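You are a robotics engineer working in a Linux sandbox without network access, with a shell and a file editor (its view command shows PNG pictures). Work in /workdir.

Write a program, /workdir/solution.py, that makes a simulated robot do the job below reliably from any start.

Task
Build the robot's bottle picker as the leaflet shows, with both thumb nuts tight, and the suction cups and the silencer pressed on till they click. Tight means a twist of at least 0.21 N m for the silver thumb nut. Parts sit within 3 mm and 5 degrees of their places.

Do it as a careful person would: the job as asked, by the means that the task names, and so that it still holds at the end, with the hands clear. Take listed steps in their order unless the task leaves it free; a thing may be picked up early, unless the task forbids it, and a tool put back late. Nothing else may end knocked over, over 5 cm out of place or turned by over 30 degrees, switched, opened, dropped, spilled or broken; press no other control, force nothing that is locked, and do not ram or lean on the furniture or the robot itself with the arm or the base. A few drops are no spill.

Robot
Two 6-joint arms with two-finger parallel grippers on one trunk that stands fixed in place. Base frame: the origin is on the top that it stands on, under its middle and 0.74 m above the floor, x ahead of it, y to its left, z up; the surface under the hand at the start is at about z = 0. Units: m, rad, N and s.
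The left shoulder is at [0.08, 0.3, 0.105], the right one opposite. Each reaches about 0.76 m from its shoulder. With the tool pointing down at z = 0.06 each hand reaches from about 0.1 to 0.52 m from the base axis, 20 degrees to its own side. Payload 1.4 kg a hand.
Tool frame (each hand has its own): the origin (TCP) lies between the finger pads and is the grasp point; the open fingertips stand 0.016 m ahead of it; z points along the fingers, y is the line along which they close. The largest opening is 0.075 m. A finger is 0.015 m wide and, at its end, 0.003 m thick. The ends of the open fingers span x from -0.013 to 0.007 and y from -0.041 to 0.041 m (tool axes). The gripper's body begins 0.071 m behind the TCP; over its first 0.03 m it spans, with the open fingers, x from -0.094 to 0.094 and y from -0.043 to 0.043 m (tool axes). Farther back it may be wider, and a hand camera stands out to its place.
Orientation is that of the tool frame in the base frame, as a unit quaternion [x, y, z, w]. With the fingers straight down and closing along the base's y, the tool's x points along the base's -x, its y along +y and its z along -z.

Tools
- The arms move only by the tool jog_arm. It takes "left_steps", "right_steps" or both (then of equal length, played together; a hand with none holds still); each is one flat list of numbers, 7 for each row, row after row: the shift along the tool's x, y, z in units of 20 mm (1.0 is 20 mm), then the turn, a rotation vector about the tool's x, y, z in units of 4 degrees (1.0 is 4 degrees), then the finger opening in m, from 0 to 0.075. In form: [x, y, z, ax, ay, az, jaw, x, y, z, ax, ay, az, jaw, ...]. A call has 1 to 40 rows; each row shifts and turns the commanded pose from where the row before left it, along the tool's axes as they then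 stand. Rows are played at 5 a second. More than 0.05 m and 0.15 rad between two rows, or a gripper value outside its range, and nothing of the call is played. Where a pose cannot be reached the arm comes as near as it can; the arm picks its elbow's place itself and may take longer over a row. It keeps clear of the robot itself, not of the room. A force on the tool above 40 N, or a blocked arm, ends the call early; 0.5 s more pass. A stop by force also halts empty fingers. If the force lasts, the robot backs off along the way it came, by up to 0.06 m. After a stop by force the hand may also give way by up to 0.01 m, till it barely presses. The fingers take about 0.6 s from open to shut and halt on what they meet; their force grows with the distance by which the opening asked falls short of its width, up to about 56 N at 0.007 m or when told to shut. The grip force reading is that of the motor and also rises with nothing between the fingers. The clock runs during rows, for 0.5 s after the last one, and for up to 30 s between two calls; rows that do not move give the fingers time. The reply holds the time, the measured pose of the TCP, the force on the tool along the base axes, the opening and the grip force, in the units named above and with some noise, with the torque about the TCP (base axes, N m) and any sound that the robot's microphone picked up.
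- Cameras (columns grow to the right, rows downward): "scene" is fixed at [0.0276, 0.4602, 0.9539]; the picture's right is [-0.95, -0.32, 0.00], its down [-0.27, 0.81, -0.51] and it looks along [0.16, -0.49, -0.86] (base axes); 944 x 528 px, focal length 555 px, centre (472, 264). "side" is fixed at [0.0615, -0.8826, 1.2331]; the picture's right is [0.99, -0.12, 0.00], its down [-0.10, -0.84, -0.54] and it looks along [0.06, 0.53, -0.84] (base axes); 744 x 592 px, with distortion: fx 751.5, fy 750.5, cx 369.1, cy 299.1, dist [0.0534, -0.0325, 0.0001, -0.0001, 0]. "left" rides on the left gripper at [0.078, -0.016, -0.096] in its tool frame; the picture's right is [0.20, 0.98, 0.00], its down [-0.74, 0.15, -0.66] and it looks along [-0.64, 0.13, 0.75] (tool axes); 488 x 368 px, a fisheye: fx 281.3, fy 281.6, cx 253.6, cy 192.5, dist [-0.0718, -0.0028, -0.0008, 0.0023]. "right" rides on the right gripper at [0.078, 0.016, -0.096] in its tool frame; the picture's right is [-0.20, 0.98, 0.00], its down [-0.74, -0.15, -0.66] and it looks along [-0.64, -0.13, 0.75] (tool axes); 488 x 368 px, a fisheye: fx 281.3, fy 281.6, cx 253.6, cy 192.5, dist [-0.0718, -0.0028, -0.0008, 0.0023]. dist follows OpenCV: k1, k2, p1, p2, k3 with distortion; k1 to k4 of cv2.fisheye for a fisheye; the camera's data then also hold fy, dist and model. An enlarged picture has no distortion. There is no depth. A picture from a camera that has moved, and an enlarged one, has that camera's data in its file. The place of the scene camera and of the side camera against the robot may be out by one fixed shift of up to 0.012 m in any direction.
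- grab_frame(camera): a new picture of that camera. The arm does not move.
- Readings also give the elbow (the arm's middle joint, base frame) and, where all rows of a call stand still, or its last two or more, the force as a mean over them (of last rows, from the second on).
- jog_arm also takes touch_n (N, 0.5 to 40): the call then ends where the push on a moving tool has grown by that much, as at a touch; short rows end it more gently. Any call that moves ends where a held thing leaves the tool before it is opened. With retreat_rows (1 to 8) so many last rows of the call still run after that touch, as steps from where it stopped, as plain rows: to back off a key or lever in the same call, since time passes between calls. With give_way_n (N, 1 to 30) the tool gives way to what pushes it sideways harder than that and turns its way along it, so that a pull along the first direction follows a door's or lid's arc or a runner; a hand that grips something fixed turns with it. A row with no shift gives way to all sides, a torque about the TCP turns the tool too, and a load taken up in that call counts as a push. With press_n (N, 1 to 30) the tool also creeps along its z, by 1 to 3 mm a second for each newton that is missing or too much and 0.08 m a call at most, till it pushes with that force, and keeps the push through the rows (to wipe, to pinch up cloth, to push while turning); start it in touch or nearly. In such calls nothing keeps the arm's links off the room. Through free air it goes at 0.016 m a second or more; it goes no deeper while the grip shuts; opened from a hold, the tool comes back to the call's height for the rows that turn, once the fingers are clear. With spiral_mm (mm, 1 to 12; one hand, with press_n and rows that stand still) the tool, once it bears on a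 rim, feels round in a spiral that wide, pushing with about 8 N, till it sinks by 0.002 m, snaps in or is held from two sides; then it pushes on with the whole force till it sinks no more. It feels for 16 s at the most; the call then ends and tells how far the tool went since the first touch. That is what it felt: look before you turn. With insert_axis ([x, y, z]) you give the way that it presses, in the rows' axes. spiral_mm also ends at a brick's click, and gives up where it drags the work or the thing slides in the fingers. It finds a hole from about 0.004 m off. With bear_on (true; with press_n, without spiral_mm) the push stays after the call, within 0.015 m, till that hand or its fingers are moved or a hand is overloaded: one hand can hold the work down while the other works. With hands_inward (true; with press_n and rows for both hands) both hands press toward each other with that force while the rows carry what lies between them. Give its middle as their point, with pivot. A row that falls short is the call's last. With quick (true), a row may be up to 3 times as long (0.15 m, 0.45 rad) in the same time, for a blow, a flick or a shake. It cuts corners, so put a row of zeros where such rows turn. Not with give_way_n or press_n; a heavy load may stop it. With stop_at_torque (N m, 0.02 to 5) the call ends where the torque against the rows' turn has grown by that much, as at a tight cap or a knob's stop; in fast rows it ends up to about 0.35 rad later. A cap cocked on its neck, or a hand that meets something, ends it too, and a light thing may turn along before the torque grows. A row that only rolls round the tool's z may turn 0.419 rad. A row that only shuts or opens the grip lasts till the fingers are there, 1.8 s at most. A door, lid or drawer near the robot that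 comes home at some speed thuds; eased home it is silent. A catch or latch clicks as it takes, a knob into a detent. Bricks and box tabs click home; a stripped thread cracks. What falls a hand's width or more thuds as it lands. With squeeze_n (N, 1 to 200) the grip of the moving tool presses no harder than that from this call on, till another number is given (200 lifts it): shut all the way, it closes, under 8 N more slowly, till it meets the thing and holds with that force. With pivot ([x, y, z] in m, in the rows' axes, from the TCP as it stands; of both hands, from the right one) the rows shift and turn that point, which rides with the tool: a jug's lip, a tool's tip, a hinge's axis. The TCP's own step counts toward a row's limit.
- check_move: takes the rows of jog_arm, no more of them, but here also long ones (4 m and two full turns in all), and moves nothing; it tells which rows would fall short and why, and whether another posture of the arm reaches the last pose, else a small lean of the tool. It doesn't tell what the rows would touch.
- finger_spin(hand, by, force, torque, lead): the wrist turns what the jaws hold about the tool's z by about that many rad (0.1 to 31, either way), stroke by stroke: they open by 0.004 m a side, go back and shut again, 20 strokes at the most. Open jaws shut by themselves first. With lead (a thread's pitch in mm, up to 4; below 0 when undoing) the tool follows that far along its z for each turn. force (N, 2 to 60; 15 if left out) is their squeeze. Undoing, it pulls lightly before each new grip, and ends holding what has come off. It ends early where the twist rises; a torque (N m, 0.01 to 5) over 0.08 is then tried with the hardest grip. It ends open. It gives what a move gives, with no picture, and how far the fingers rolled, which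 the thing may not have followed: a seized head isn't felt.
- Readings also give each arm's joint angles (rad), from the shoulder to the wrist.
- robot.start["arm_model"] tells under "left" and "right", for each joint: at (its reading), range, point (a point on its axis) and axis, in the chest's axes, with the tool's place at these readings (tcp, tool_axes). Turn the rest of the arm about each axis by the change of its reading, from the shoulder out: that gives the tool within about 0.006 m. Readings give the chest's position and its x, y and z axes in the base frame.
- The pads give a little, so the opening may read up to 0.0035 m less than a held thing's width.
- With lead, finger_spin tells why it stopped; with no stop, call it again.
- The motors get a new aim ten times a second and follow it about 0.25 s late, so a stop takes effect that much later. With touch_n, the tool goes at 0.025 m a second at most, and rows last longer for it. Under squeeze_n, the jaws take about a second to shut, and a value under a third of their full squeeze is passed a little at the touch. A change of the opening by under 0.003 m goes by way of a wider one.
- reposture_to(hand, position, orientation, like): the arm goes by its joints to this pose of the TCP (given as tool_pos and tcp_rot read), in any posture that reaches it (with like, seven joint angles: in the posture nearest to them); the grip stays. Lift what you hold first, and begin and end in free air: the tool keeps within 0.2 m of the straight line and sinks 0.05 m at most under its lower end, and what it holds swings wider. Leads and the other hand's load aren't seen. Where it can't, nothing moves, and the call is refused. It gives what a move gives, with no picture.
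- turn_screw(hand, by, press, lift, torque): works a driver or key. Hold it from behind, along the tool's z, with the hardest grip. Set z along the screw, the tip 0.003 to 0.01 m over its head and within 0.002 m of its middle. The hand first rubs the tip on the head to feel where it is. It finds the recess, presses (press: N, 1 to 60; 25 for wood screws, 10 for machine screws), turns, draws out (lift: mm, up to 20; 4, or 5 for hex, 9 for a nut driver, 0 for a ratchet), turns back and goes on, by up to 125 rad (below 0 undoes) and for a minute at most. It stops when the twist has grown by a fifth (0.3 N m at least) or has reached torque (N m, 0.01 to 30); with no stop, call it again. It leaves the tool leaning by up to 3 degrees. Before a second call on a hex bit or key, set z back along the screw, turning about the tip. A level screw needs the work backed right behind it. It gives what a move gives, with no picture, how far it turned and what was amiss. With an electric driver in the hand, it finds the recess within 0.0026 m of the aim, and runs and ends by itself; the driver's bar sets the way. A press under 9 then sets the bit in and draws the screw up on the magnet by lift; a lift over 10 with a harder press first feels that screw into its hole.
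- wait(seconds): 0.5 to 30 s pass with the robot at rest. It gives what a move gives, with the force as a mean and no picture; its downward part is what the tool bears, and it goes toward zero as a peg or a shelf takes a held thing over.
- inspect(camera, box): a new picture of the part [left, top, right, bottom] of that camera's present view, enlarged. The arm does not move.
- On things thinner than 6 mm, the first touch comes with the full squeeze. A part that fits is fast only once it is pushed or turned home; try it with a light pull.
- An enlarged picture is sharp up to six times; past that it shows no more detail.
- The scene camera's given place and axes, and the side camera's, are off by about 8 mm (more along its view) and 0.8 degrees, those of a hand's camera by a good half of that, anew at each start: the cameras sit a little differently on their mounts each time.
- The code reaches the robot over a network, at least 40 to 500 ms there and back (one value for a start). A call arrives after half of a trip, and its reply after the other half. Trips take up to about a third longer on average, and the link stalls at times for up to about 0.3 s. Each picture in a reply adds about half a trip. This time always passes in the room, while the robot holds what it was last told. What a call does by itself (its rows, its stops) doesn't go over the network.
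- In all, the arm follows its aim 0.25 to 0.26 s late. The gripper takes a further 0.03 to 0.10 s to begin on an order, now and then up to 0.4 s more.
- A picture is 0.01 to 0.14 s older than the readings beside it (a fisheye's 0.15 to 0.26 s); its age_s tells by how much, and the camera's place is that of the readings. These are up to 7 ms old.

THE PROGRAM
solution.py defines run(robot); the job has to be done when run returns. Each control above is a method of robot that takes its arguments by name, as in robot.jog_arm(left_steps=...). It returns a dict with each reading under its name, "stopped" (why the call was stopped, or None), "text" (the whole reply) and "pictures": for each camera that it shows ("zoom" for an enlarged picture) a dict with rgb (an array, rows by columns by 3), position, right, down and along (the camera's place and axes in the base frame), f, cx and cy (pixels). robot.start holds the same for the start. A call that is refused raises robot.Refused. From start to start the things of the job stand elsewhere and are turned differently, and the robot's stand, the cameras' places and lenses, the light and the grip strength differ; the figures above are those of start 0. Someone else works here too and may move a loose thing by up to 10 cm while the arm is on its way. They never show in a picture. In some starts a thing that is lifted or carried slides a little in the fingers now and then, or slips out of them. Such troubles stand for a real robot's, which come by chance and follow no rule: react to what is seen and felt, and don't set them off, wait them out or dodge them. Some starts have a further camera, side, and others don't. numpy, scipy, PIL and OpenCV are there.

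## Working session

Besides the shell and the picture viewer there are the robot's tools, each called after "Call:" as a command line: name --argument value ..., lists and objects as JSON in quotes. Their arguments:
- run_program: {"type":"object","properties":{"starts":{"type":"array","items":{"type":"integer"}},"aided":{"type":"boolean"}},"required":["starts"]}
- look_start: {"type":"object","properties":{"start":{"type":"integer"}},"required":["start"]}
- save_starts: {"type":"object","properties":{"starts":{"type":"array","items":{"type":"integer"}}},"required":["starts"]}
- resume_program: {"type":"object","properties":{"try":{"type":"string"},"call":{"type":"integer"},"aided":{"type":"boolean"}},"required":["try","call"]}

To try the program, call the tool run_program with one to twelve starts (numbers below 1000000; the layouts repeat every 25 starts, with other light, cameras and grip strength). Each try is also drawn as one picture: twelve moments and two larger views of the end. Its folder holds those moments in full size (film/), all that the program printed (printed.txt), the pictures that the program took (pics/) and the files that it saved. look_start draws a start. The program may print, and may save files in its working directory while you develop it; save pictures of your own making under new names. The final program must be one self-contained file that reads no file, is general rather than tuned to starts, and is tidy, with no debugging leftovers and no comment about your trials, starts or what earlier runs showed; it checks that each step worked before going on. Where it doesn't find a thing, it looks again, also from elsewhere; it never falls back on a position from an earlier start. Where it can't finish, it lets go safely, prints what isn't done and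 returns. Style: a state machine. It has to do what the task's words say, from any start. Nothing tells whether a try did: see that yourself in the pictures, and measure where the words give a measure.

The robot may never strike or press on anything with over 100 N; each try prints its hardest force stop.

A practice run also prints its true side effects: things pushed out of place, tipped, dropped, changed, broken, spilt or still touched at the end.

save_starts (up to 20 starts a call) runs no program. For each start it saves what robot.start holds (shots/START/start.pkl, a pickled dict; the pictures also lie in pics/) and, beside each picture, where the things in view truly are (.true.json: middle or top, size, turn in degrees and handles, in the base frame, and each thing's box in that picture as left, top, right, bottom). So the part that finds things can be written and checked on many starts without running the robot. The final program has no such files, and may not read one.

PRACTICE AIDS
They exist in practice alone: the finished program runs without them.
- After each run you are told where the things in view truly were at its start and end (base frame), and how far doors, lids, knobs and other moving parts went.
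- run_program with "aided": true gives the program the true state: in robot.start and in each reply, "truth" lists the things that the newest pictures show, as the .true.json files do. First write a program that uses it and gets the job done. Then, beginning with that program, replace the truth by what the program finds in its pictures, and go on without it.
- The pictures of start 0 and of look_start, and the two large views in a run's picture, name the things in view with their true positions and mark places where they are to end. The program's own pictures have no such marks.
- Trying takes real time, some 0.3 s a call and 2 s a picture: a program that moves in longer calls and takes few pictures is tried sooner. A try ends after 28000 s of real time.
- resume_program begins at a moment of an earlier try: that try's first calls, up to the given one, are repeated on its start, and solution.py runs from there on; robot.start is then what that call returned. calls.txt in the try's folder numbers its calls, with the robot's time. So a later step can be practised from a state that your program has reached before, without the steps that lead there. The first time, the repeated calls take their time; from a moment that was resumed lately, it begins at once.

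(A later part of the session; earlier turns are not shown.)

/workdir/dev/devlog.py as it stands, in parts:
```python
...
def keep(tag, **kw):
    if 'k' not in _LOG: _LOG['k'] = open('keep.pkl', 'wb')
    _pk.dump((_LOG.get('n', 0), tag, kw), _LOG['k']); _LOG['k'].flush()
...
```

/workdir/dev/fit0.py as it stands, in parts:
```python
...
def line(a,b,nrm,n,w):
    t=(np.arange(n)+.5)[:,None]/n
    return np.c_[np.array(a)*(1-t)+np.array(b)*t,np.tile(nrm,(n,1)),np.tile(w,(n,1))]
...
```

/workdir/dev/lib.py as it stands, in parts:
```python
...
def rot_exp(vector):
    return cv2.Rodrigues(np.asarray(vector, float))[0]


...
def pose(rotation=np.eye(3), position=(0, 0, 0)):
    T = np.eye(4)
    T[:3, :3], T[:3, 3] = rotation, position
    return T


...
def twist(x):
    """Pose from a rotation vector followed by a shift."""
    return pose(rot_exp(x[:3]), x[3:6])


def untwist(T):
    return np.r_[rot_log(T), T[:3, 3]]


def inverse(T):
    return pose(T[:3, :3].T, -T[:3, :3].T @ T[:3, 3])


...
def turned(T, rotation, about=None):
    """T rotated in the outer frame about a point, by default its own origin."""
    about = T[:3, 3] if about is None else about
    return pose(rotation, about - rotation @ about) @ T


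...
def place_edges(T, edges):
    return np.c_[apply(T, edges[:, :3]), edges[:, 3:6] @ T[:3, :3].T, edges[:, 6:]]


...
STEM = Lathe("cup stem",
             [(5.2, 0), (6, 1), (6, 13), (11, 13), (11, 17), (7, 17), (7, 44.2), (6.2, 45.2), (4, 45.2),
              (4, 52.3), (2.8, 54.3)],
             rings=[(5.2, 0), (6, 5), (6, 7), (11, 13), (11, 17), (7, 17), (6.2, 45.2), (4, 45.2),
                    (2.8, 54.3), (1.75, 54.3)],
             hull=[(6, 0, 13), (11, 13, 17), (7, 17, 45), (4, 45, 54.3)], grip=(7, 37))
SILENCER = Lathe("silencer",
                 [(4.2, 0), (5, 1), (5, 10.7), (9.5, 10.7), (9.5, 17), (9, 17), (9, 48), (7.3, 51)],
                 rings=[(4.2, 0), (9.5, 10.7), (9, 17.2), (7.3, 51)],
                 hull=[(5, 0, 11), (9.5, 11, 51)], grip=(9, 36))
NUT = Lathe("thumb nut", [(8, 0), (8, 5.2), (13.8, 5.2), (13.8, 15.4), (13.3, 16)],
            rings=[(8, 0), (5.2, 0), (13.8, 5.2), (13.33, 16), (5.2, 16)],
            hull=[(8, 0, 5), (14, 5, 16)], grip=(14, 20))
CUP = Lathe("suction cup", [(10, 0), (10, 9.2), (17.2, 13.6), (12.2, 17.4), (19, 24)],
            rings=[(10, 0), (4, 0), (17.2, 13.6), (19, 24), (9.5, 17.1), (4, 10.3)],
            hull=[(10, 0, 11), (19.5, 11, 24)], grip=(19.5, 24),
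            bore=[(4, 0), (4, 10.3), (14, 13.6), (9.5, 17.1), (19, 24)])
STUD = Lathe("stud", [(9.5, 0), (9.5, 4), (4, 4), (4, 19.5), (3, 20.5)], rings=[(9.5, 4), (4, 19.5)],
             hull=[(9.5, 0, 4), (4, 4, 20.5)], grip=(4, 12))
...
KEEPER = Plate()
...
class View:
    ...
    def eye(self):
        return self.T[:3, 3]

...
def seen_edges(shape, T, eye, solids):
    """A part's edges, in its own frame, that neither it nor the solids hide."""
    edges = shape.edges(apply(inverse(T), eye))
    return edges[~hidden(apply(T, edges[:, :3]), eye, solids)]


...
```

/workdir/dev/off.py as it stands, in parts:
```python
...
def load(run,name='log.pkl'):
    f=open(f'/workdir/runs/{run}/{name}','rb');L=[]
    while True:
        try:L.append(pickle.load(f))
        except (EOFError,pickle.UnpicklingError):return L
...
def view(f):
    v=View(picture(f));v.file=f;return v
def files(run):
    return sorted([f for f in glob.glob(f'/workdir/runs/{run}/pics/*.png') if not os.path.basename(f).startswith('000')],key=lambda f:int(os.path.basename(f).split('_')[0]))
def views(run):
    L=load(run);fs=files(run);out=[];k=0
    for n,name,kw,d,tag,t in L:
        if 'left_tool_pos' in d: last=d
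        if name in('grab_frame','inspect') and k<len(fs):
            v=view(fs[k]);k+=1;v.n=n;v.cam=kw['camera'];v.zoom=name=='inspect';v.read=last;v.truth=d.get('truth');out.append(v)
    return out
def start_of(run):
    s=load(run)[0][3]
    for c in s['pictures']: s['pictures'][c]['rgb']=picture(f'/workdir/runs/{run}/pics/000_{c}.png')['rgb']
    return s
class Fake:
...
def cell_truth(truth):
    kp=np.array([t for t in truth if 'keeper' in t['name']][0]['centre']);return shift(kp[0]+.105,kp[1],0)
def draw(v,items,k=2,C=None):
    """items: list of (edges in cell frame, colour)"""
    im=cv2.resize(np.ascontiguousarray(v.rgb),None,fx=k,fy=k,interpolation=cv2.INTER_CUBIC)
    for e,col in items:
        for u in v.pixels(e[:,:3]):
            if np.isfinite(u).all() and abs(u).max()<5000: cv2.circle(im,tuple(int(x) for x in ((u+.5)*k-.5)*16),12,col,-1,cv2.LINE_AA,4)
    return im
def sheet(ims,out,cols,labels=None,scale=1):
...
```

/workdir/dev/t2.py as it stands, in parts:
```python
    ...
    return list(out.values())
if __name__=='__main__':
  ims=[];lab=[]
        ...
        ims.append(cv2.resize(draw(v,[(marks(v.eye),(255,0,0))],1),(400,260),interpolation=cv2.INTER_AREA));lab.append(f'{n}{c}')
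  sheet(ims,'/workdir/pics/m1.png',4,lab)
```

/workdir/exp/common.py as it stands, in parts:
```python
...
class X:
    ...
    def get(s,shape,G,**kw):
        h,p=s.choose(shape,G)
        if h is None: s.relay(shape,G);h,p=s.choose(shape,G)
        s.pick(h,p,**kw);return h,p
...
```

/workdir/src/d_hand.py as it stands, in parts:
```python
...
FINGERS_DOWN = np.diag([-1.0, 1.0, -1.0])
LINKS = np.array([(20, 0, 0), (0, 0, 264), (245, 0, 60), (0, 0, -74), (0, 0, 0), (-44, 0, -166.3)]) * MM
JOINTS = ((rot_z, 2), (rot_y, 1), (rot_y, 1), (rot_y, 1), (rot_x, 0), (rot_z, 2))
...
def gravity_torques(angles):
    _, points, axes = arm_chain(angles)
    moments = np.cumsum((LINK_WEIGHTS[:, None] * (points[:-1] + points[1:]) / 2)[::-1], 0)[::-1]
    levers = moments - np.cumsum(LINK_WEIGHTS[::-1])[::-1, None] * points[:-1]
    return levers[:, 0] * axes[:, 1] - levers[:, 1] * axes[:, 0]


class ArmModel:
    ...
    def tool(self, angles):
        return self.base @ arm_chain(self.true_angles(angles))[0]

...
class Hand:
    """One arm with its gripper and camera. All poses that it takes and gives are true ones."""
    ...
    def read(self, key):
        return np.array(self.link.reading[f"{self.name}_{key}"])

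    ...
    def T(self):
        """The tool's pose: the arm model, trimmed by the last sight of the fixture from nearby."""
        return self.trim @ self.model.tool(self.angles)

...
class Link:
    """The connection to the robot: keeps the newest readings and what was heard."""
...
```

Call:
run_program --starts '[0,1,7,6]' --aided true

```text
start 0: the program ran to its end; ended at 293 s after 117 calls; force stops 0; side effects: none; picture: runs/009_start0/film.png
truly, at the start (base frame, m): cup stem middle [0.174, 0.203, 0.027], turned -23.0 degrees; cup stem middle [0.439, 0.091, 0.027], turned 93.0 degrees; cup stem middle [0.108, 0.146, 0.027], turned 88.0 degrees; cup stem middle [0.111, -0.007, 0.027], turned 45.0 degrees; cup stem middle [0.43, 0.313, 0.027], turned 26.0 degrees; cup stem middle [0.234, 0.357, 0.027], turned -108.0 degrees; keeper plate middle [0.23, -0.05, 0.016], turned -90.0 degrees; suction cup middle [0.456, -0.295, 0.014], turned -176.0 degrees; suction cup middle [0.243, -0.549, 0.014], turned 97.0 degrees; suction cup middle [0.35, -0.451, 0.014], turned -30.0 degrees; suction cup middle [0.144, -0.071, 0.014], turned 141.0 degrees; suction cup middle [0.402, -0.231, 0.014], turned -88.0 degrees; suction cup middle [0.376, -0.31, 0.014], turned 66.0 degrees; silver thumb nut middle [0.383, 0.153, 0.008], turned -97.0 degrees; silver thumb nut middle [0.29, -0.386, 0.008], turned -110.0 degrees; exhaust silencer middle [0.416, 0.051, 0.026], turned 44.0 degrees
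truly, at the end (base frame, m): cup stem middle [0.335, -0.075, 0.059], turned 128.0 degrees; cup stem middle [0.439, 0.091, 0.027], turned 93.0 degrees; cup stem middle [0.335, -0.125, 0.059], turned -75.0 degrees; cup stem middle [0.111, -0.007, 0.027], turned 45.0 degrees; cup stem middle [0.43, 0.313, 0.027], turned 26.0 degrees; cup stem middle [0.234, 0.357, 0.027], turned -108.0 degrees; keeper plate middle [0.23, -0.05, 0.016], turned -90.0 degrees; suction cup middle [0.335, -0.075, 0.091], turned -116.0 degrees; suction cup middle [0.362, -0.263, 0.016], turned 7.0 degrees; suction cup middle [0.35, -0.451, 0.014], turned -30.0 degrees; suction cup middle [0.144, -0.071, 0.014], turned 141.0 degrees; suction cup middle [0.402, -0.231, 0.014], turned -88.0 degrees; suction cup middle [0.376, -0.31, 0.014], turned 66.0 degrees; silver thumb nut middle [0.383, 0.153, 0.008], turned -97.0 degrees; silver thumb nut middle [0.29, -0.386, 0.008], turned -110.0 degrees; exhaust silencer middle [0.395, -0.05, 0.06], turned -178.0 degrees
/workdir/runs/009_start0 ['.link', 'solution.py', 'printed.txt', 'pics', 'log.pkl'] True

start 1: the program ran to its end; ended at 293 s after 51 calls; force stops 0; side effects: none; picture: runs/009_start1/film.png
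truly, at the start (base frame, m): cup stem middle [0.443, 0.08, 0.027], turned 155.0 degrees; cup stem middle [0.105, 0.092, 0.027], turned -144.0 degrees; cup stem middle [0.127, 0.167, 0.027], turned 67.0 degrees; cup stem middle [0.227, 0.255, 0.027], turned 61.0 degrees; cup stem middle [0.234, 0.332, 0.027], turned -103.0 degrees; cup stem middle [0.116, 0.005, 0.027], turned -144.0 degrees; keeper plate middle [0.23, -0.15, 0.016], turned -90.0 degrees; suction cup middle [0.115, -0.611, 0.014], turned -103.0 degrees; suction cup middle [0.201, -0.392, 0.014], turned 110.0 degrees; suction cup middle [0.431, -0.591, 0.014], turned -113.0 degrees; suction cup middle [0.434, -0.22, 0.014], turned 91.0 degrees; suction cup middle [0.315, -0.626, 0.014], turned 157.0 degrees; suction cup middle [0.41, -0.447, 0.014], turned -140.0 degrees; silver thumb nut middle [0.398, -0.02, 0.008], turned 92.0 degrees; silver thumb nut middle [0.438, -0.344, 0.008], turned 111.0 degrees; exhaust silencer middle [0.179, -0.187, 0.026], turned 21.0 degrees
truly, at the end (base frame, m): cup stem middle [0.443, 0.08, 0.027], turned 155.0 degrees; cup stem middle [0.105, 0.092, 0.027], turned -144.0 degrees; cup stem middle [0.127, 0.167, 0.027], turned 67.0 degrees; cup stem middle [0.227, 0.255, 0.027], turned 61.0 degrees; cup stem middle [0.234, 0.332, 0.027], turned -103.0 degrees; cup stem middle [0.116, 0.005, 0.027], turned -144.0 degrees; keeper plate middle [0.23, -0.15, 0.016], turned -90.0 degrees; suction cup middle [0.115, -0.611, 0.014], turned -103.0 degrees; suction cup middle [0.201, -0.392, 0.014], turned 110.0 degrees; suction cup middle [0.431, -0.591, 0.014], turned -113.0 degrees; suction cup middle [0.434, -0.22, 0.014], turned 91.0 degrees; suction cup middle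 [0.315, -0.626, 0.014], turned 157.0 degrees; suction cup middle [0.41, -0.447, 0.014], turned -140.0 degrees; silver thumb nut middle [0.335, 0.025, 0.065], turned -19.0 degrees; silver thumb nut middle [0.438, -0.344, 0.008], turned 111.0 degrees; exhaust silencer middle [0.179, -0.187, 0.026], turned 21.0 degrees
/workdir/runs/009_start1 ['.link', 'solution.py', 'printed.txt', 'pics', 'log.pkl'] True

start 7: the program ran to its end; ended at 179 s after 68 calls; force stops 0; side effects: picker nut is still touched; picture: runs/009_start7/film.png
truly, at the start (base frame, m): cup stem middle [0.502, 0.45, 0.027], turned 53.0 degrees; cup stem middle [0.178, 0.337, 0.027], turned 175.0 degrees; cup stem middle [0.44, 0.586, 0.027], turned 32.0 degrees; cup stem middle [0.297, 0.283, 0.027], turned -34.0 degrees; cup stem middle [0.284, 0.587, 0.027], turned 80.0 degrees; cup stem middle [0.396, 0.441, 0.027], turned 80.0 degrees; keeper plate middle [0.23, 0.15, 0.016], turned -90.0 degrees; suction cup middle [0.499, -0.306, 0.014], turned 48.0 degrees; suction cup middle [0.444, 0.07, 0.014], turned 67.0 degrees; suction cup middle [0.14, 0.077, 0.014], turned -45.0 degrees; suction cup middle [0.135, -0.179, 0.014], turned -133.0 degrees; suction cup middle [0.335, -0.191, 0.014], turned 32.0 degrees; suction cup middle [0.337, -0.3, 0.014], turned -1.0 degrees; silver thumb nut middle [0.453, 0.172, 0.008], turned 79.0 degrees; silver thumb nut middle [0.408, -0.154, 0.008], turned -2.0 degrees; exhaust silencer middle [0.458, 0.217, 0.026], turned -101.0 degrees
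truly, at the end (base frame, m): cup stem middle [0.502, 0.45, 0.027], turned 53.0 degrees; cup stem middle [0.178, 0.337, 0.027], turned 175.0 degrees; cup stem middle [0.44, 0.586, 0.027], turned 32.0 degrees; cup stem middle [0.297, 0.283, 0.027], turned -34.0 degrees; cup stem middle [0.284, 0.587, 0.027], turned 80.0 degrees; cup stem middle [0.396, 0.441, 0.027], turned 80.0 degrees; keeper plate middle [0.23, 0.15, 0.016], turned -90.0 degrees; suction cup middle [0.499, -0.306, 0.014], turned 48.0 degrees; suction cup middle [0.444, 0.07, 0.014], turned 67.0 degrees; suction cup middle [0.14, 0.077, 0.014], turned -45.0 degrees; suction cup middle [0.135, -0.179, 0.014], turned -133.0 degrees; suction cup middle [0.335, -0.191, 0.014], turned 32.0 degrees; suction cup middle [0.337, -0.3, 0.014], turned -1.0 degrees; silver thumb nut middle [0.335, 0.325, 0.068], turned 133.0 degrees; silver thumb nut middle [0.408, -0.154, 0.008], turned -2.0 degrees; exhaust silencer middle [0.458, 0.217, 0.026], turned -101.0 degrees
/workdir/runs/009_start7 ['.link', 'solution.py', 'printed.txt', 'pics', 'log.pkl'] True

start 6: the program crashed; ended at 86 s after 40 calls; force stops 0; side effects: none; picture: runs/009_start6/film.png
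truly, at the start (base frame, m): cup stem middle [0.089, 0.448, 0.027], turned 8.0 degrees; cup stem middle [0.4, 0.455, 0.027], turned -169.0 degrees; cup stem middle [0.452, -0.01, 0.027], turned -76.0 degrees; cup stem middle [0.294, 0.223, 0.027], turned 53.0 degrees; cup stem middle [0.394, 0.151, 0.027], turned 112.0 degrees; cup stem middle [0.425, 0.367, 0.027], turned 33.0 degrees; keeper plate middle [0.23, 0.05, 0.016], turned -90.0 degrees; suction cup middle [0.385, -0.122, 0.014], turned -55.0 degrees; suction cup middle [0.368, -0.459, 0.014], turned -6.0 degrees; suction cup middle [0.104, -0.139, 0.014], turned 21.0 degrees; suction cup middle [0.388, -0.317, 0.014], turned -126.0 degrees; suction cup middle [0.249, -0.299, 0.014], turned 43.0 degrees; suction cup middle [0.293, -0.23, 0.014], turned -5.0 degrees; silver thumb nut middle [0.169, 0.252, 0.008], turned -132.0 degrees; silver thumb nut middle [0.46, -0.4, 0.008], turned -58.0 degrees; exhaust silencer middle [0.168, 0.075, 0.026], turned 135.0 degrees
truly, at the end (base frame, m): cup stem middle [0.048, 0.433, 0.01], turned -99.0 degrees; cup stem middle [0.4, 0.455, 0.027], turned -169.0 degrees; cup stem middle [0.452, -0.01, 0.027], turned -76.0 degrees; cup stem middle [0.294, 0.223, 0.027], turned 53.0 degrees; cup stem middle [0.394, 0.151, 0.027], turned 112.0 degrees; cup stem middle [0.425, 0.367, 0.027], turned 33.0 degrees; keeper plate middle [0.23, 0.05, 0.016], turned -90.0 degrees; suction cup middle [0.385, -0.122, 0.014], turned -55.0 degrees; suction cup middle [0.368, -0.459, 0.014], turned -6.0 degrees; suction cup middle [0.104, -0.139, 0.014], turned 21.0 degrees; suction cup middle [0.388, -0.317, 0.014], turned -126.0 degrees; suction cup middle [0.249, -0.299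, 0.014], turned 43.0 degrees; suction cup middle [0.293, -0.23, 0.014], turned -5.0 degrees; silver thumb nut middle [0.169, 0.252, 0.008], turned -132.0 degrees; silver thumb nut middle [0.46, -0.4, 0.008], turned -58.0 degrees; exhaust silencer middle [0.168, 0.075, 0.026], turned 135.0 degrees
/workdir/runs/009_start6 ['.link', 'solution.py', 'printed.txt', 'pics', 'log.pkl'] True
Traceback (most recent call last):
  File "solution.py", line 1173, in run
    def run(robot): _run(Logged(robot))
                    ~~~~^^^^^^^^^^^^^^^
  File "solution.py", line 1165, in run
    for y in HOLES[::-1]: s.stem(y)
                          ~~~~~~^^^
  File "solution.py", line 1118, in stem
    G=shift(0,y*MM,32*MM);h,p=s.get(STEM,G);T=s.hover(h,G,.025)
                                              ~~~~~~~^^^^^^^^^^
  File "solution.py", line 1089, in hover
    travel(w,h,ease(h,shift(z=height)@T),rest=2);s.state(h,'hover',part)
    ~~~~~~^^^^^^^^^^^^^^^^^^^^^^^^^^^^^^^^^^^^^^
  File "solution.py", line 933, in travel
    raise Trouble(f"the {hand.name} hand was stopped on its way: {stopped}")
<run_path>.Trouble: the left hand was stopped on its way: stopped in row 9 (left hand): the held thing left the tool; the commanded pose is now the measured one
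```

```bash
cd /workdir; for r in 009_start0 009_start1 009_start7 009_start6; do echo == $r; awk -F'[][]' '$2>34' runs/$r/dbg.txt | grep -v -e ' sight ' -e ' hover ' -e ' down ' | sed -e "s/the force on the tool changed by as much as was asked; the commanded pose now lies on the row's line, as far along as the tool got/TOUCH/" -e 's/  */ /g' | cut -c1-420; done
```

```text
== 009_start0
[37] locate silencer 91 0.85 [-2.95 6.4 -0. -0.57 0.01 -1.22]
[39] shut l [ 79.4 100.8 36.1] lag [-1. -0.2 1.3] F [-0.8 1. -0.1] Mz 0.01 w 16.9 TRUE 81 101 26 tilt 0 yaw 44
[41] held silencer 57 0.76 [ 2.73 -28.65 0. -0.63 -0.36 -1.38] mid [-173.75 48.48 40.64] TRUE -174 51 42 tilt 0 yaw 104
[42] >> jog_arm {'touch_n': 4} ["stopped in row 5 (left hand): TOUCH"]
[42] set l [-174.9 51.8 37.4] lag [ 0.6 1.2 -0. ] F [0. 1.4 0.1] Mz 0.02 w 16.9 TRUE -175 53 26 tilt 1 yaw 104
[45] released l [-174.5 50.8 80.4] lag [ 1. 0. -1.9] F [ 0.1 0. -1.1] Mz 0.03 w 32.0 TRUE -175 52 26 tilt 0 yaw 104
[48] locate silencer 74 0.69 [-5.91 13.12 -0. 0.82 4.24 -0.67]
[50] shut r [-175.2 53.9 36.2] lag [-1. -0.3 1. ] F [ 0. -0.7 -0.1] Mz -0.03 w 17.1 TRUE -176 53 26 tilt 0 yaw 104
[52] held silencer 48 0.67 [ -2.94 -22.77 -0. -0.8 0.44 -0.81] mid [59.79 2.24 81.24] TRUE 61 1 84 tilt 0 yaw 179
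[53] touch -1.6 r [61.9 -1.4 70.4] lag [0.2 0.1 1.4] F [-2.2 -1.4 0.1] Mz 0.01 w 16.8 TRUE 61 0 61 tilt 1 yaw 179
[54] >> jog_arm {} ['heard: snap']
[54] push -2.9 r [61.3 -1.3 69.1] lag [-0.4 0.3 1.6] F [0.2 1.8 4. ] Mz -0.02 w 16.8 TRUE 60 0 60 tilt 1 yaw 180
[55] push -3.3 r [61.1 -1.3 68.7] lag [-0.5 0.3 2.8] F [0.2 1.6 6.8] Mz -0.08 w 16.8 TRUE 60 0 60 tilt 1 yaw -180
[56] push -3.6 r [61.2 -1.3 68.4] lag [-0.3 0.4 4. ] F [ 0.3 2.4 10.2] Mz -0.02 w 16.8 TRUE 60 0 60 tilt 1 yaw -179
[57] push -3.9 r [61. -1.3 68.1] lag [-0.4 0.4 5.2] F [-1.2 2.9 10.4] Mz -0.04 w 16.8 TRUE 60 0 60 tilt 1 yaw -179
[58] push -4.1 r [61. -1.4 67.9] lag [-0.3 0.4 6.5] F [-1.6 2.8 11.2] Mz -0.04 w 16.8 TRUE 60 0 60 tilt 1 yaw -179
[59] push -4.5 r [60.8 -1.3 67.5] lag [-0.4 0.5 7.7] F [-1.9 2.2 14.8] Mz -0.02 w 16.8 TRUE 60 0 60 tilt 1 yaw -178
[60] push -4.8 r [60.8 -1.3 67.2] lag [-0.4 0.6 8.9] F [-1.6 2.3 16.5] Mz 0.01 w 16.8 TRUE 60 0 60 tilt 1 yaw -178
[61] push -5.2 r [60.8 -1.6 66.8] lag [-0.3 0.3 10. ] F [-2.4 3.2 18.1] Mz 0.04 w 16.8 TRUE 60 0 60 tilt 1 yaw -178
[64] released r [ 62.7 -2.3 100.5] lag [ 1.5 -0.3 -1.3] F [-1.3 -0.4 -0.4] Mz 0.02 w 25.9 TRUE 60 0 60 tilt 0 yaw -178
[67] locate cup stem 164 0.92 [-4.67 -1.1 -0. -0.63 -1.63 1.2 ]
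[69] shut l [-161.4 251. 39. ] lag [ 0.2 -0.5 0.8] F [-0.7 0.8 2.9] Mz -0.03 w 12.6 TRUE -162 253 27 tilt 0 yaw -23
[71] held cup stem 126 0.89 [-4.55 4.51 0. 0.59 -0.21 0.54] mid [ 0.13 -24.91 87.07] TRUE 0 -25 87 tilt 0 yaw 127
[72] >> jog_arm {'touch_n': 6} ["stopped in row 10 (left hand): TOUCH"]
[72] touch 0.9 l [ 0.7 -23.9 70.2] lag [0.1 0.1 0.1] F [-0.9 -0.1 -0.4] Mz 0.0 w 12.6 TRUE 0 -25 60 tilt 0 yaw 127
[75] released l [ 1.9 -24.3 115.9] lag [ 1.4 -0.4 -1.4] F [ 1. -1.7 0.2] Mz -0.03 w 21.7 TRUE 0 -25 59 tilt 0 yaw 127
[79] locate cup stem 167 0.94 [ 2.87 7.56 0. 0.52 -0.22 3.06]
[81] shut r [-229.2 195. 42.6] lag [-2.7 -0.7 2.5] F [0. 0.6 3.2] Mz 0.01 w 12.7 TRUE -227 196 27 tilt 0 yaw 88
[83] held cup stem 140 0.89 [ 4.03 6.17 -0. -0.1 -0.05 -0.66] mid [ -0.87 -73.73 85.31] TRUE -1 -74 85 tilt 0 yaw -76
[84] >> jog_arm {'touch_n': 6} ["stopped in row 9 (right hand): TOUCH"]
[84] touch 0.3 r [ 2.3 -73.2 72.5] lag [-0.3 0.2 0.1] F [-1.4 -0.4 0.7] Mz 0.0 w 12.7 TRUE 0 -75 59 tilt 0 yaw -76
[87] released r [ 2.2 -72.4 117.8] lag [-0.2 1.1 -1.9] F [-0.7 -0.5 -0.3] Mz -0.04 w 21.5 TRUE 0 -75 59 tilt 0 yaw -76
[89] locate suction cup 51 0.3 [22.31 3.11 0. 0.66 0.97 3.06]
[91] shut r [ 121.6 -242.9 26.7] lag [ 0. 1.1 -0.3] F [0.8 0. 2.6] Mz -0.01 w 38.3 TRUE 121 -245 14 tilt 1 yaw -177
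[93] held suction cup 57 0.33 [ 6.11 -14.12 0. 3.61 0.04 2.43] mid [ 1.41 -25.76 114.27] TRUE -1 -24 112 tilt 0 yaw -117
[94] >> jog_arm {'touch_n': 6} ['heard: snap', "stopped in row 9 (right hand): TOUCH"]
[94] touch 4.8 r [ -2.3 -22.7 103.4] lag [ 0.8 -0.9 -0. ] F [-0.2 -0.5 1. ] Mz 0.01 w 38.3 TRUE 0 -25 92 tilt 1 yaw -117
[95] push 3.0 r [ -2.3 -22.3 101.6] lag [ 0.9 -0.4 -0.3] F [0.3 0.7 0.9] Mz 0.0 w 38.3 TRUE 0 -25 91 tilt 1 yaw -117
[96] push 2.8 r [ -2.2 -22.5 101.4] lag [ 1. -0.6 1. ] F [1. 1.3 5.4] Mz 0.01 w 38.3 TRUE 0 -25 91 tilt 1 yaw -117
[97] push 2.6 r [ -2.7 -22.5 101.2] lag [ 0.6 -0.5 2.3] F [ 0.9 1.6 10.2] Mz 0.0 w 38.3 TRUE 0 -25 91 tilt 1 yaw -117
[98] push 2.2 r [ -2.5 -23.1 100.8] lag [ 0.8 -1. 3.4] F [ 0.4 1.3 11. ] Mz 0.0 w 38.3 TRUE 0 -25 91 tilt 0 yaw -117
[99] push 2.2 r [ -2.6 -22.7 100.8] lag [ 0.8 -0.6 4.9] F [ 0. 0. 13.9] Mz 0.01 w 38.3 TRUE 0 -25 91 tilt 1 yaw -117
[100] push 1.9 r [ -2.3 -23. 100.5] lag [ 1.1 -0.9 6.1] F [-1.6 -0.2 14.8] Mz 0.02 w 38.3 TRUE 0 -25 91 tilt 1 yaw -117
[101] push 1.5 r [ -1.9 -23.6 100.1] lag [ 1.6 -1.5 7.2] F [-1.1 1.2 19. ] Mz -0.02 w 38.3 TRUE 0 -25 91 tilt 1 yaw -117
[102] push 1.2 r [ -2. -23.8 99.8] lag [ 1.5 -1.6 8.4] F [-1.5 0.7 19.5] Mz 0.02 w 38.3 TRUE -1 -25 91 tilt 1 yaw -116
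[105] released r [ -2.4 -22.5 119.2] lag [ 1.1 -0.2 -2.1] F [ 0. -0.3 -0.5] Mz -0.01 w 47.3 TRUE 0 -25 91 tilt 0 yaw -116
[107] locate suction cup 38 0.22 [-7.43 6.77 -0. 3.72 -2.62 0.13]
[109] shut r [ -88.6 -502.7 18.6] lag [-0.3 -1.1 -0.6] F [-0.3 0.7 5. ] Mz 0.0 w 37.2 TRUE -93 -500 14 tilt 1 yaw 97
[111] held suction cup 52 0.31 [-7.61 5.34 0. -0.21 1.76 1.28] mid [ 0.68 -74.52 114.07] TRUE 0 -78 118 tilt 2 yaw -113
[112] >> jog_arm {'touch_n': 6} ["stopped in row 8 (right hand): TOUCH"]
[112] touch 6.5 r [ -2.2 -75.2 100.9] lag [-0.1 -0. -0.1] F [ 0.5 -0.1 -0.4] Mz 0.03 w 37.2 TRUE -2 -78 100 tilt 2 yaw -112
[113] >> jog_arm {'press_n': 25, 'spiral_mm': 4} ['the right tool went since the first touch: [0.0007, -0.0006, 0.0]']
[113] spiral 5.3 r [ -2.3 -74.4 99.8] lag [0. 0. 0.] F [ 0.9 0.4 10. ] Mz -0.01 w 37.1 TRUE -1 -79 99 tilt 3 yaw -113
[114] rest r [ -2.4 -74.4 99.8] lag [-0.1 0. 0. ] F [0.3 0.4 9. ] Mz 0.01 w 37.1 TRUE -1 -79 99 tilt 3 yaw -113
[117] released r [ -3.6 -70.6 124.2] lag [-1.3 3.9 -5.4] F [ 0.4 0.6 -1.8] Mz 0.01 w 47.0 TRUE 0 -25 91 tilt 0 yaw -116
== 009_start1
[37] locate thumb nut 78 0.73 [ 7.89 -7.02 0. 0.37 1.32 -1.85]
[39] shut l [ 62.2 131.4 20.8] lag [-1.1 0. 2.6] F [ 2.1 -1.1 4.2] Mz 0.01 w 26.2 TRUE 63 130 8 tilt 1 yaw 91
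[41] held thumb nut 75 0.82 [ 3.21 -10.32 0. 0.6 -0.37 -0.09] mid [ -0.01 174.64 90.39] TRUE -1 175 91 tilt 0 yaw 106
[42] >> jog_arm {'touch_n': 4} ["stopped in row 10 (left hand): TOUCH"]
[42] touch 14.1 l [ 0.3 173.7 85.8] lag [ 0.2 -0.7 0. ] F [1.3 0.3 0. ] Mz -0.07 w 26.1 TRUE 0 175 72 tilt 0 yaw 106
[44] >> finger_spin {'hand': 'left', 'by': 15, 'force': 20, 'torque': 0.35, 'lead': 1.25} ['fingers rolled: 14.992', 'strokes: 6']
[44] fspin 14.7 l [ 0.4 174.4 86.4] lag [0. 0. 0.] F [ 1.1 -1.9 -0.3] Mz 0.01 w 41.5 TRUE 0 175 69 tilt 0 yaw -32
[46] >> finger_spin {'hand': 'left', 'by': 15, 'force': 20, 'torque': 0.35, 'lead': 1.25} ['fingers rolled: 13.788', 'strokes: 5']
[46] fspin 14.4 l [ 0.6 174.8 86.1] lag [0. 0. 0.] F [ 0.4 -1. 0.5] Mz 0.02 w 41.5 TRUE 0 175 66 tilt 0 yaw -100
[48] >> finger_spin {'hand': 'left', 'by': 15, 'force': 20, 'torque': 0.35, 'lead': 1.25} ['fingers rolled: 7.627', 'strokes: 4', 'stopped: the grip shut on nothing']
[48] fspin 3.4 l [ 19.2 153.9 75.1] lag [0. 0. 0.] F [ 0.7 -0.1 -0.1] Mz 0.0 w 0.1 TRUE 0 175 65 tilt 0 yaw -19
[50] >> finger_spin {'hand': 'left', 'by': 15, 'force': 20, 'torque': 0.35, 'lead': 1.25} ['fingers rolled: 0.0', 'strokes: 0', 'stopped: the jaws are shut, and hold nothing']
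[50] fspin 3.4 l [ 19.2 153.9 75.1] lag [0. 0. 0.] F [-0.1 0.2 0.1] Mz -0.01 w 0.1 TRUE 0 175 65 tilt 0 yaw -19
== 009_start7
[37] locate thumb nut 82 0.77 [-0.35 0.62 0. 0.44 -0.02 -0.69]
[39] shut l [118.3 22.1 20.5] lag [-0. 0.1 1.3] F [ 0.1 -0.1 -0.5] Mz -0.01 w 26.2 TRUE 118 22 8 tilt 0 yaw 79
[41] held thumb nut 73 0.78 [-0. -3.48 -0. -0.46 -0.45 -0.11] mid [ -0.6 175.53 91.88] TRUE -2 175 93 tilt 0 yaw 168
[42] >> jog_arm {'touch_n': 4} ["stopped in row 9 (left hand): TOUCH"]
[42] touch 13.9 l [ 0.6 174.7 84.3] lag [ 1.4 0.2 -0.1] F [1.4 0.6 1.7] Mz 0.01 w 26.2 TRUE 0 175 72 tilt 0 yaw 168
[44] spin -1.7 13.5 l [ -0.4 174.6 83.8] lag [ 0.2 -1.1 -0.2] F [ 1.3 -0.8 2.4] Mz 0.07 w 26.2 TRUE 0 175 71 tilt 0 yaw 69
[46] back l [ 0.2 174.5 82.6] lag [-0.2 -0. -1.4] F [ 1.4 -0.3 -0.6] Mz -0.01 w 40.4 TRUE 0 175 71 tilt 0 yaw 69
[47] shut l [ -0.1 174.3 82.7] lag [-0.5 -0.2 -1.3] F [ 0.4 -0.9 -0.1] Mz 0.01 w 26.4 TRUE 0 175 71 tilt 0 yaw 69
[48] spin -3.4 11.8 l [ -0.3 175.6 82.2] lag [ 0.4 0. -1.1] F [-1.5 -0.3 0.6] Mz 0.05 w 26.4 TRUE 0 175 71 tilt 0 yaw -127
[50] back l [ 1.4 174.8 82.9] lag [ 1. 0.1 -0.4] F [0.5 1.5 0. ] Mz -0.01 w 40.4 TRUE 0 175 71 tilt 0 yaw -126
[51] shut l [ -0. 174.2 82.3] lag [-0.4 -0.5 -1. ] F [0.4 1.4 1.5] Mz -0.03 w 26.7 TRUE 0 175 71 tilt 0 yaw -126
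[52] spin -3.6 11.3 l [ -0.5 174.9 81.7] lag [ 0.5 -0.7 -0.9] F [1.1 1.6 1.5] Mz 0.03 w 26.7 TRUE 0 175 70 tilt 0 yaw 28
[54] back l [ 0.6 174.2 80.9] lag [ 0.3 -0.4 -1.6] F [ 1.5 -0.2 0.9] Mz -0.01 w 40.0 TRUE 0 175 70 tilt 0 yaw 28
[55] shut l [ 0.4 174.1 81. ] lag [ 0.1 -0.5 -1.5] F [ 0.3 -1.1 -0.5] Mz -0.02 w 26.8 TRUE 0 175 70 tilt 0 yaw 28
[56] spin -3.6 9.9 l [ -0.2 175.3 80.3] lag [ 0.8 -0.2 -1.5] F [ 1.7 2.2 -0.6] Mz 0.06 w 26.8 TRUE 0 175 69 tilt 0 yaw -178
[58] back l [ 0.9 173.8 80.2] lag [ 0.8 -0.8 -1.6] F [ 1.3 -0.4 -0.8] Mz 0.01 w 40.0 TRUE 0 175 69 tilt 0 yaw -178
[59] shut l [ 0.4 173. 79.8] lag [ 0.3 -1.6 -2. ] F [0.4 1.5 0.4] Mz -0.01 w 26.6 TRUE 0 175 69 tilt 0 yaw -178
[60] spin -3.6 9.0 l [ -0.2 175.7 79.4] lag [ 1. 0.2 -1.6] F [0.8 1.2 0.7] Mz 0.03 w 26.5 TRUE 0 175 69 tilt 0 yaw -23
[62] back l [ 0.8 173. 79.4] lag [ 0.9 -1.6 -1.6] F [ 1.2 0.1 -0.6] Mz -0.03 w 40.7 TRUE 0 175 69 tilt 0 yaw -23
[63] shut l [ 0.3 173.1 79.3] lag [ 0.4 -1.5 -1.7] F [1. 0.9 0.8] Mz -0.01 w 26.4 TRUE 0 175 69 tilt 0 yaw -23
[64] spin -3.6 8.4 l [ -0.5 175.7 78.7] lag [ 0.8 0.2 -1.6] F [ 2.1 -0.7 0.3] Mz 0.03 w 26.3 TRUE 0 175 68 tilt 0 yaw 133
[66] back l [ 0.4 172.6 78.1] lag [ 0.6 -2. -2.2] F [1.1 0.7 0.5] Mz -0.03 w 40.2 TRUE 0 175 68 tilt 0 yaw 133
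[67] shut l [ 0.5 172.5 78.2] lag [ 0.7 -2.1 -2.1] F [1.3 0.5 0.9] Mz -0.01 w 26.2 TRUE 0 175 68 tilt 0 yaw 133
== 009_start6
[37] locate cup stem 154 0.87 [30.74 -9.28 0. 5.94 9.72 2.09]
[39] shut l [-240.7 406.5 39.1] lag [-0.9 -1.2 -0.1] F [-1.2 0.5 1.5] Mz -0.01 w 12.5 TRUE -245 399 27 tilt 2 yaw 8
[40] >> jog_arm {} ['stopped in row 9 (left hand): the held thing left the tool; the commanded pose is now the measured one']
```

```bash
cd /workdir
cat > dev/show.py <<'EOF'
"""show.py run cols scale calls...: pictures of those calls with the fits drawn in"""
from off import *
def show(run,calls,k=1):
    K=load(run,'keep.pkl') if os.path.exists(f'/workdir/runs/{run}/keep.pkl') else [];L=load(run);fs=files(run)
    idx=[n for n,name,*_ in L if name in('grab_frame','inspect')];S={s.name:s for s in(STEM,CUP,NUT,SILENCER,KEEPER,STUD)};ims=[]
    for c in calls:
        c=max(n for n in idx if n<=c);v=view(fs[idx.index(c)]);items=[]
        for n,tag,kw in K:
            if n==c and tag=='part':
                v.T=kw['T'];items.append((place_edges(kw['P'],seen_edges(S[kw['shape']],kw['P'],v.eye,[])),(0,255,0)))
            if n==c and tag=='view' and 'edges' in kw:
                v.T=kw['T'];items.append((kw['edges'],(255,0,255)))
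        ims.append(draw(v,items,k))
    return ims
if __name__=='__main__':
    ims=[];lab=[]
    for a in sys.argv[3:]:
        if '_' in a: run=a
        else: ims+=show(run,[int(a)]);lab.append(run+' '+a)
    sheet(ims,'/workdir/pics/m1.png',int(sys.argv[1]),lab,float(sys.argv[2]))
EOF
python3 dev/show.py 4 0.8 009_start0 89 93 107 111 48 52 009_start1 41 009_start6 37; head -9 runs/009_start6/dbg.txt
```

```text
[3] mount 57 0.98 [ 7.73  2.56 -1.07  2.63  3.1  -2.18]
[5] mount 58 1.0 [ 8.57  1.95 -0.04  2.69  3.03 -1.19]
[7] sight left 427 0.96 [129.77  31.27 -17.82  31.24  16.82  -1.77]
[9] sight left 195 0.94 [ 7.47 -2.51 -1.24 -1.2  -4.77 -3.53]
[11] sight left 219 0.98 [-2.28 -2.04 -2.29 -1.8   0.72  1.74]
[13] sight left 369 0.95 [ 7.25  4.8   2.44 -1.2   0.78 -0.66]
[15] sight left 379 0.96 [ 3.51 -5.21 -2.28  0.8  -0.23 -1.43]
[17] sight left 380 0.96 [-5.68 -5.59 -1.35  1.56 -1.   -0.54]
[17] model [  6.95  -5.65   2.64 127.95 -24.17  19.61  12.5   -0.7    6.95  31.09  28.93  -5.32  10.02  -0.14  -0.48   2.92   3.15  -1.96  -0.    -0.72   0.44   1.64  -3.67   0.  ]
```

View /workdir/pics/m1.png

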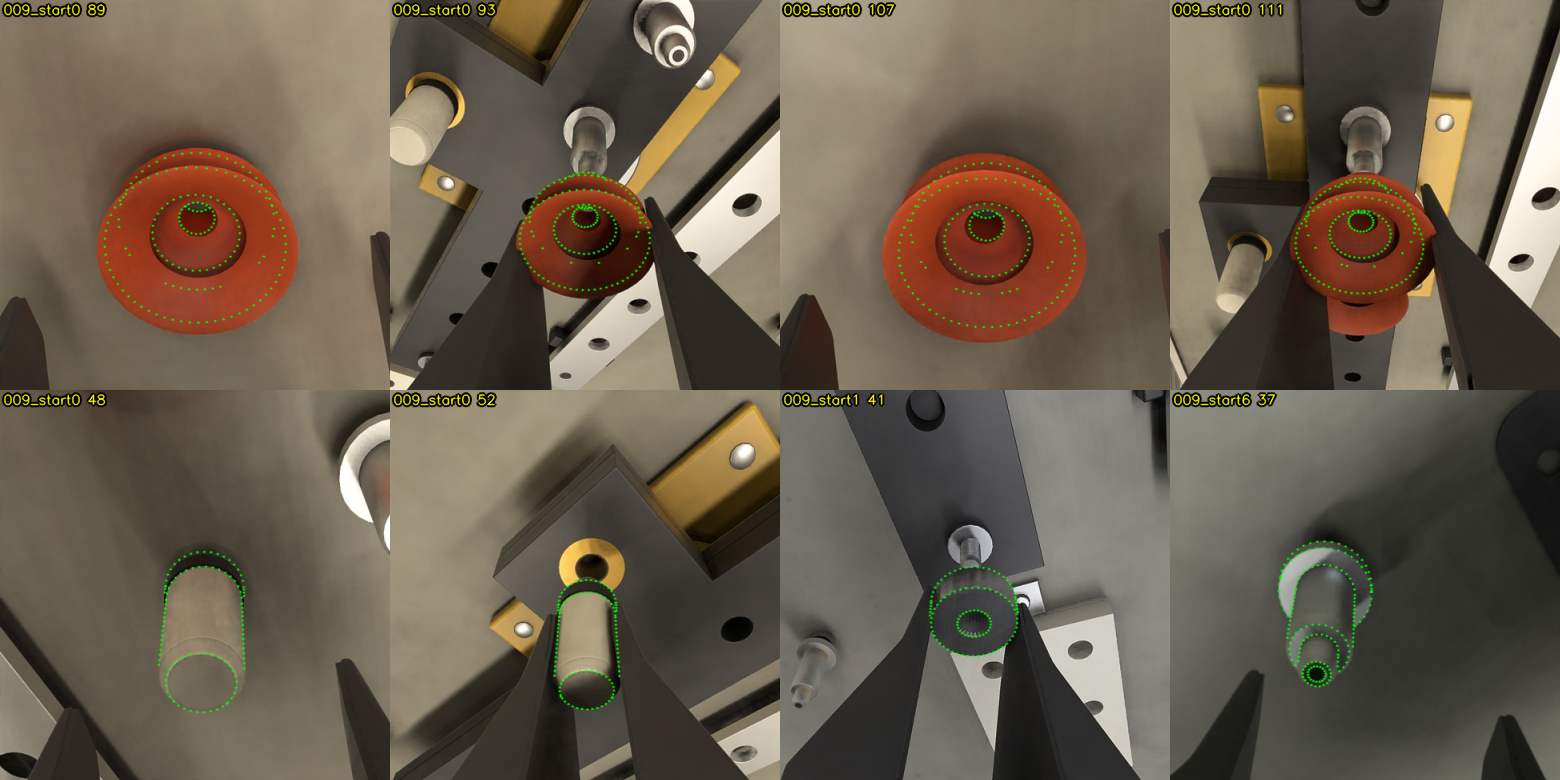

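```bash
cd /workdir && python3 dev/build.py lib && cat > dev/t6.py <<'EOF'
from off import *
m=pickle.load(open('/tmp/D.pkl','rb'))['005_start6','left'][0]
run='009_start6';st=start_of(run);L=load(run);link=Link(Fake(st));B=inverse(cell_truth(st['truth']));h=Hand(link,'left',B);h.model=m
for n in (36,38,39,40):
    link.reading=L[n][3];print(n,h.T[:3,3]*1e3,h.T[:3,2],h.T[:3,0],h.angles,h.read('joint angles'),h.read('force'))
K=load(run,'keep.pkl')
for n,tag,kw in K:
    if n<18 or n==37:
        link.reading=L[n-1][3];print(n,h.angles,untwist(inverse(h.T@m.mount)@kw['T'])*1e3)
EOF
python3 dev/t6.py
```

```text
36 [-250.28  397.11   82.25] [ 0.01  0.   -1.  ] [ 0.7  -0.71  0.  ] [ 1.77 -0.33  0.67 -0.47  0.02  0.55] [-1.77 -0.33  0.    2.24  1.1   1.59  0.55] [-0.2  0.2  0.7]
38 [-240.59  406.83   39.57] [ 0.   -0.01 -1.  ] [ 0.71 -0.71  0.01] [ 1.71 -0.26  0.8  -0.66  0.03  0.62] [-1.71 -0.26  0.    2.37  0.91  1.6   0.61] [-0.5  0.3  0.9]
39 [-241.3   407.2    38.83] [ 0.01 -0.01 -1.  ] [ 0.71 -0.71  0.01] [ 1.72 -0.25  0.8  -0.67  0.03  0.61] [-1.72 -0.26  0.    2.37  0.91  1.6   0.61] [-1.2  0.5  1.5]
40 [-208.16  414.98  133.4 ] [-0. -0. -1.] [ 0.48 -0.88  0.  ] [ 1.49 -0.24  0.41 -0.29  0.03  0.55] [-1.49 -0.24  0.    1.98  1.28  1.6   0.55] [-0.2 -0.1  0.3]
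7 [-0.28  0.1   0.03 -0.14 -0.    0.  ] [ 1.41 -0.8   0.75 -0.76  0.49  0.34]
9 [-1.13  0.66 -0.64 -0.16  0.02 -0.93] [ 1.26  1.06  0.82 -0.26 -0.27 -0.58]
11 [-1.43  0.06  0.17 -0.37  0.02 -0.84] [ 0.62 -0.6  -0.77 -2.11 -0.71  0.65]
13 [ 0.4  -0.27  0.36 -0.23  0.02 -0.9 ] [ 5.91  0.97 -0.8  -1.01  0.67  0.2 ]
15 [-1.05 -0.15  0.38 -0.37  0.02  1.07] [ 2.7  -1.76  0.25  1.12 -0.66 -0.93]
17 [-0.94  0.64 -0.62 -0.18  0.01  1.07] [-4.02 -4.67 -0.41  1.   -1.29 -1.12]
37 [ 1.77 -0.33  0.67 -0.47  0.02  0.55] [-4.89 -0.91  0.08 -0.08 -1.11 -0.4 ]
```

```bash
cd /workdir && cat > dev/t7.py <<'EOF'
from off import *
D=pickle.load(open('/tmp/D.pkl','rb'))
G={'off':[.1]*6,'shift':[.03]*3,'mount':[.007]*3+[.006]*3,'sag':[1e-6,.002,.004,.01,.01,1e-6],'tilt':[.02]*2,'gain':[.05]*6,'quad':[.03]*6,'link':[.003]*15,'skew':[.02]*15,'toolrot':[.05]*3,'wtilt':[.03]*3,'scale':[.01]*3}
def cam(m,p,a,load):
    z=lambda k:p.get(k,np.zeros(len(G[k])))
    q=a+z('off')+(m.SAG+z('sag'))*load+z('gain')*a+z('quad')*np.cos(a)
    T=m.first_base@pose(rot_exp([*z('tilt'),0]),z('shift'))
    lk=np.r_[z('link'),0,0,0].reshape(6,3);sk=np.r_[z('skew'),z('toolrot')].reshape(6,3)
    for i,(f,ax) in enumerate(JOINTS): T=T@pose(f(q[i]))@pose(rot_exp(sk[i]) if sk[i].any() else np.eye(3),LINKS[i]+lk[i])
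    T=T@pose(FINGERS_DOWN)@m.first_mount@twist(z('mount'))
    T=turned(T,rot_exp(z('wtilt')));T[:3,3]*=1+z('scale')
    return T
def fit(m,keys):
    sig=np.concatenate([G[k] for k in keys])
    def un(x):
        p={};i=0
        for k in keys:p[k]=x[i:i+len(G[k])];i+=len(G[k])
        return p
    def res(x):
        p=un(x*sig)
        return np.concatenate([x]+[w@untwist(c@cam(m,p,a,l)) for a,l,c,w in m.sightings]+[w@untwist(c@m.first_mount@twist(p['mount'])) for c,w in m.mount_sightings])
    r=least_squares(res,np.zeros(len(sig)),max_nfev=6);return 2*r.cost,un(r.x*sig)
if __name__=='__main__':
  a=np.array([1.77,-.33,.67,-.47,.02,.55])
  for extra in ([],['tilt'],['gain'],['gain','quad'],['link'],['skew'],['toolrot'],['wtilt'],['scale'],['gain','quad','tilt']):
    out=[]
    for key,(m,A,R) in D.items():
        c,p=fit(m,['off','shift','mount','sag']+extra);out.append(round(c))
        if key==('005_start6','left'): e=(cam(m,p,a,gravity_torques(a))@inverse(m.mount))[:3,3]-m.tool(a)[:3,3];pp=p
    print(extra,out,e*1e3,[(pp[k]*1e3).round(0) for k in extra if len(G[k])<7])
EOF
python3 dev/t7.py
```

```text
[] [144, 128, 214, 137, 124, 100] [-2.81 -1.65 -2.37] []
['tilt'] [99, 88, 143, 80, 88, 84] [-0.33 -0.06  0.08] [array([12., -3.])]
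['gain'] [131, 117, 196, 127, 116, 84] [-2.83 -2.26 -1.96] [array([  0.,   3.,  -7., -18., -10.,  -1.])]
['gain', 'quad'] [130, 114, 180, 121, 114, 82] [-6.94 -1.24 -1.05] [array([  7.,   2.,  -5., -23., -11.,  -1.]), array([-10., -10.,  33.,  24.,   7.,  -4.])]
['link'] [122, 95, 152, 101, 110, 79] [ 0.31  0.45 -2.46] []
['skew'] [118, 103, 158, 100, 111, 84] [ 0.18  0.1  -2.08] []
['toolrot'] [140, 127, 211, 133, 124, 99] [-2.75 -1.69 -2.43] [array([ 0.,  3., -5.])]
['wtilt'] [130, 108, 168, 121, 109, 95] [-1.32 -0.75 -2.36] [array([ 6., -4.,  1.])]
['scale'] [132, 120, 179, 128, 117, 91] [-3.17 -2.66 -2.19] [array([ 9., -7., -2.])]
['gain', 'quad', 'tilt'] [88, 76, 123, 63, 80, 67] [-1.1  -0.51  0.03] [array([  2.,   5.,  -1., -24.,  -8.,  -1.]), array([-3., -2., 17., 22., -3., -4.]), array([10., -5.])]
```

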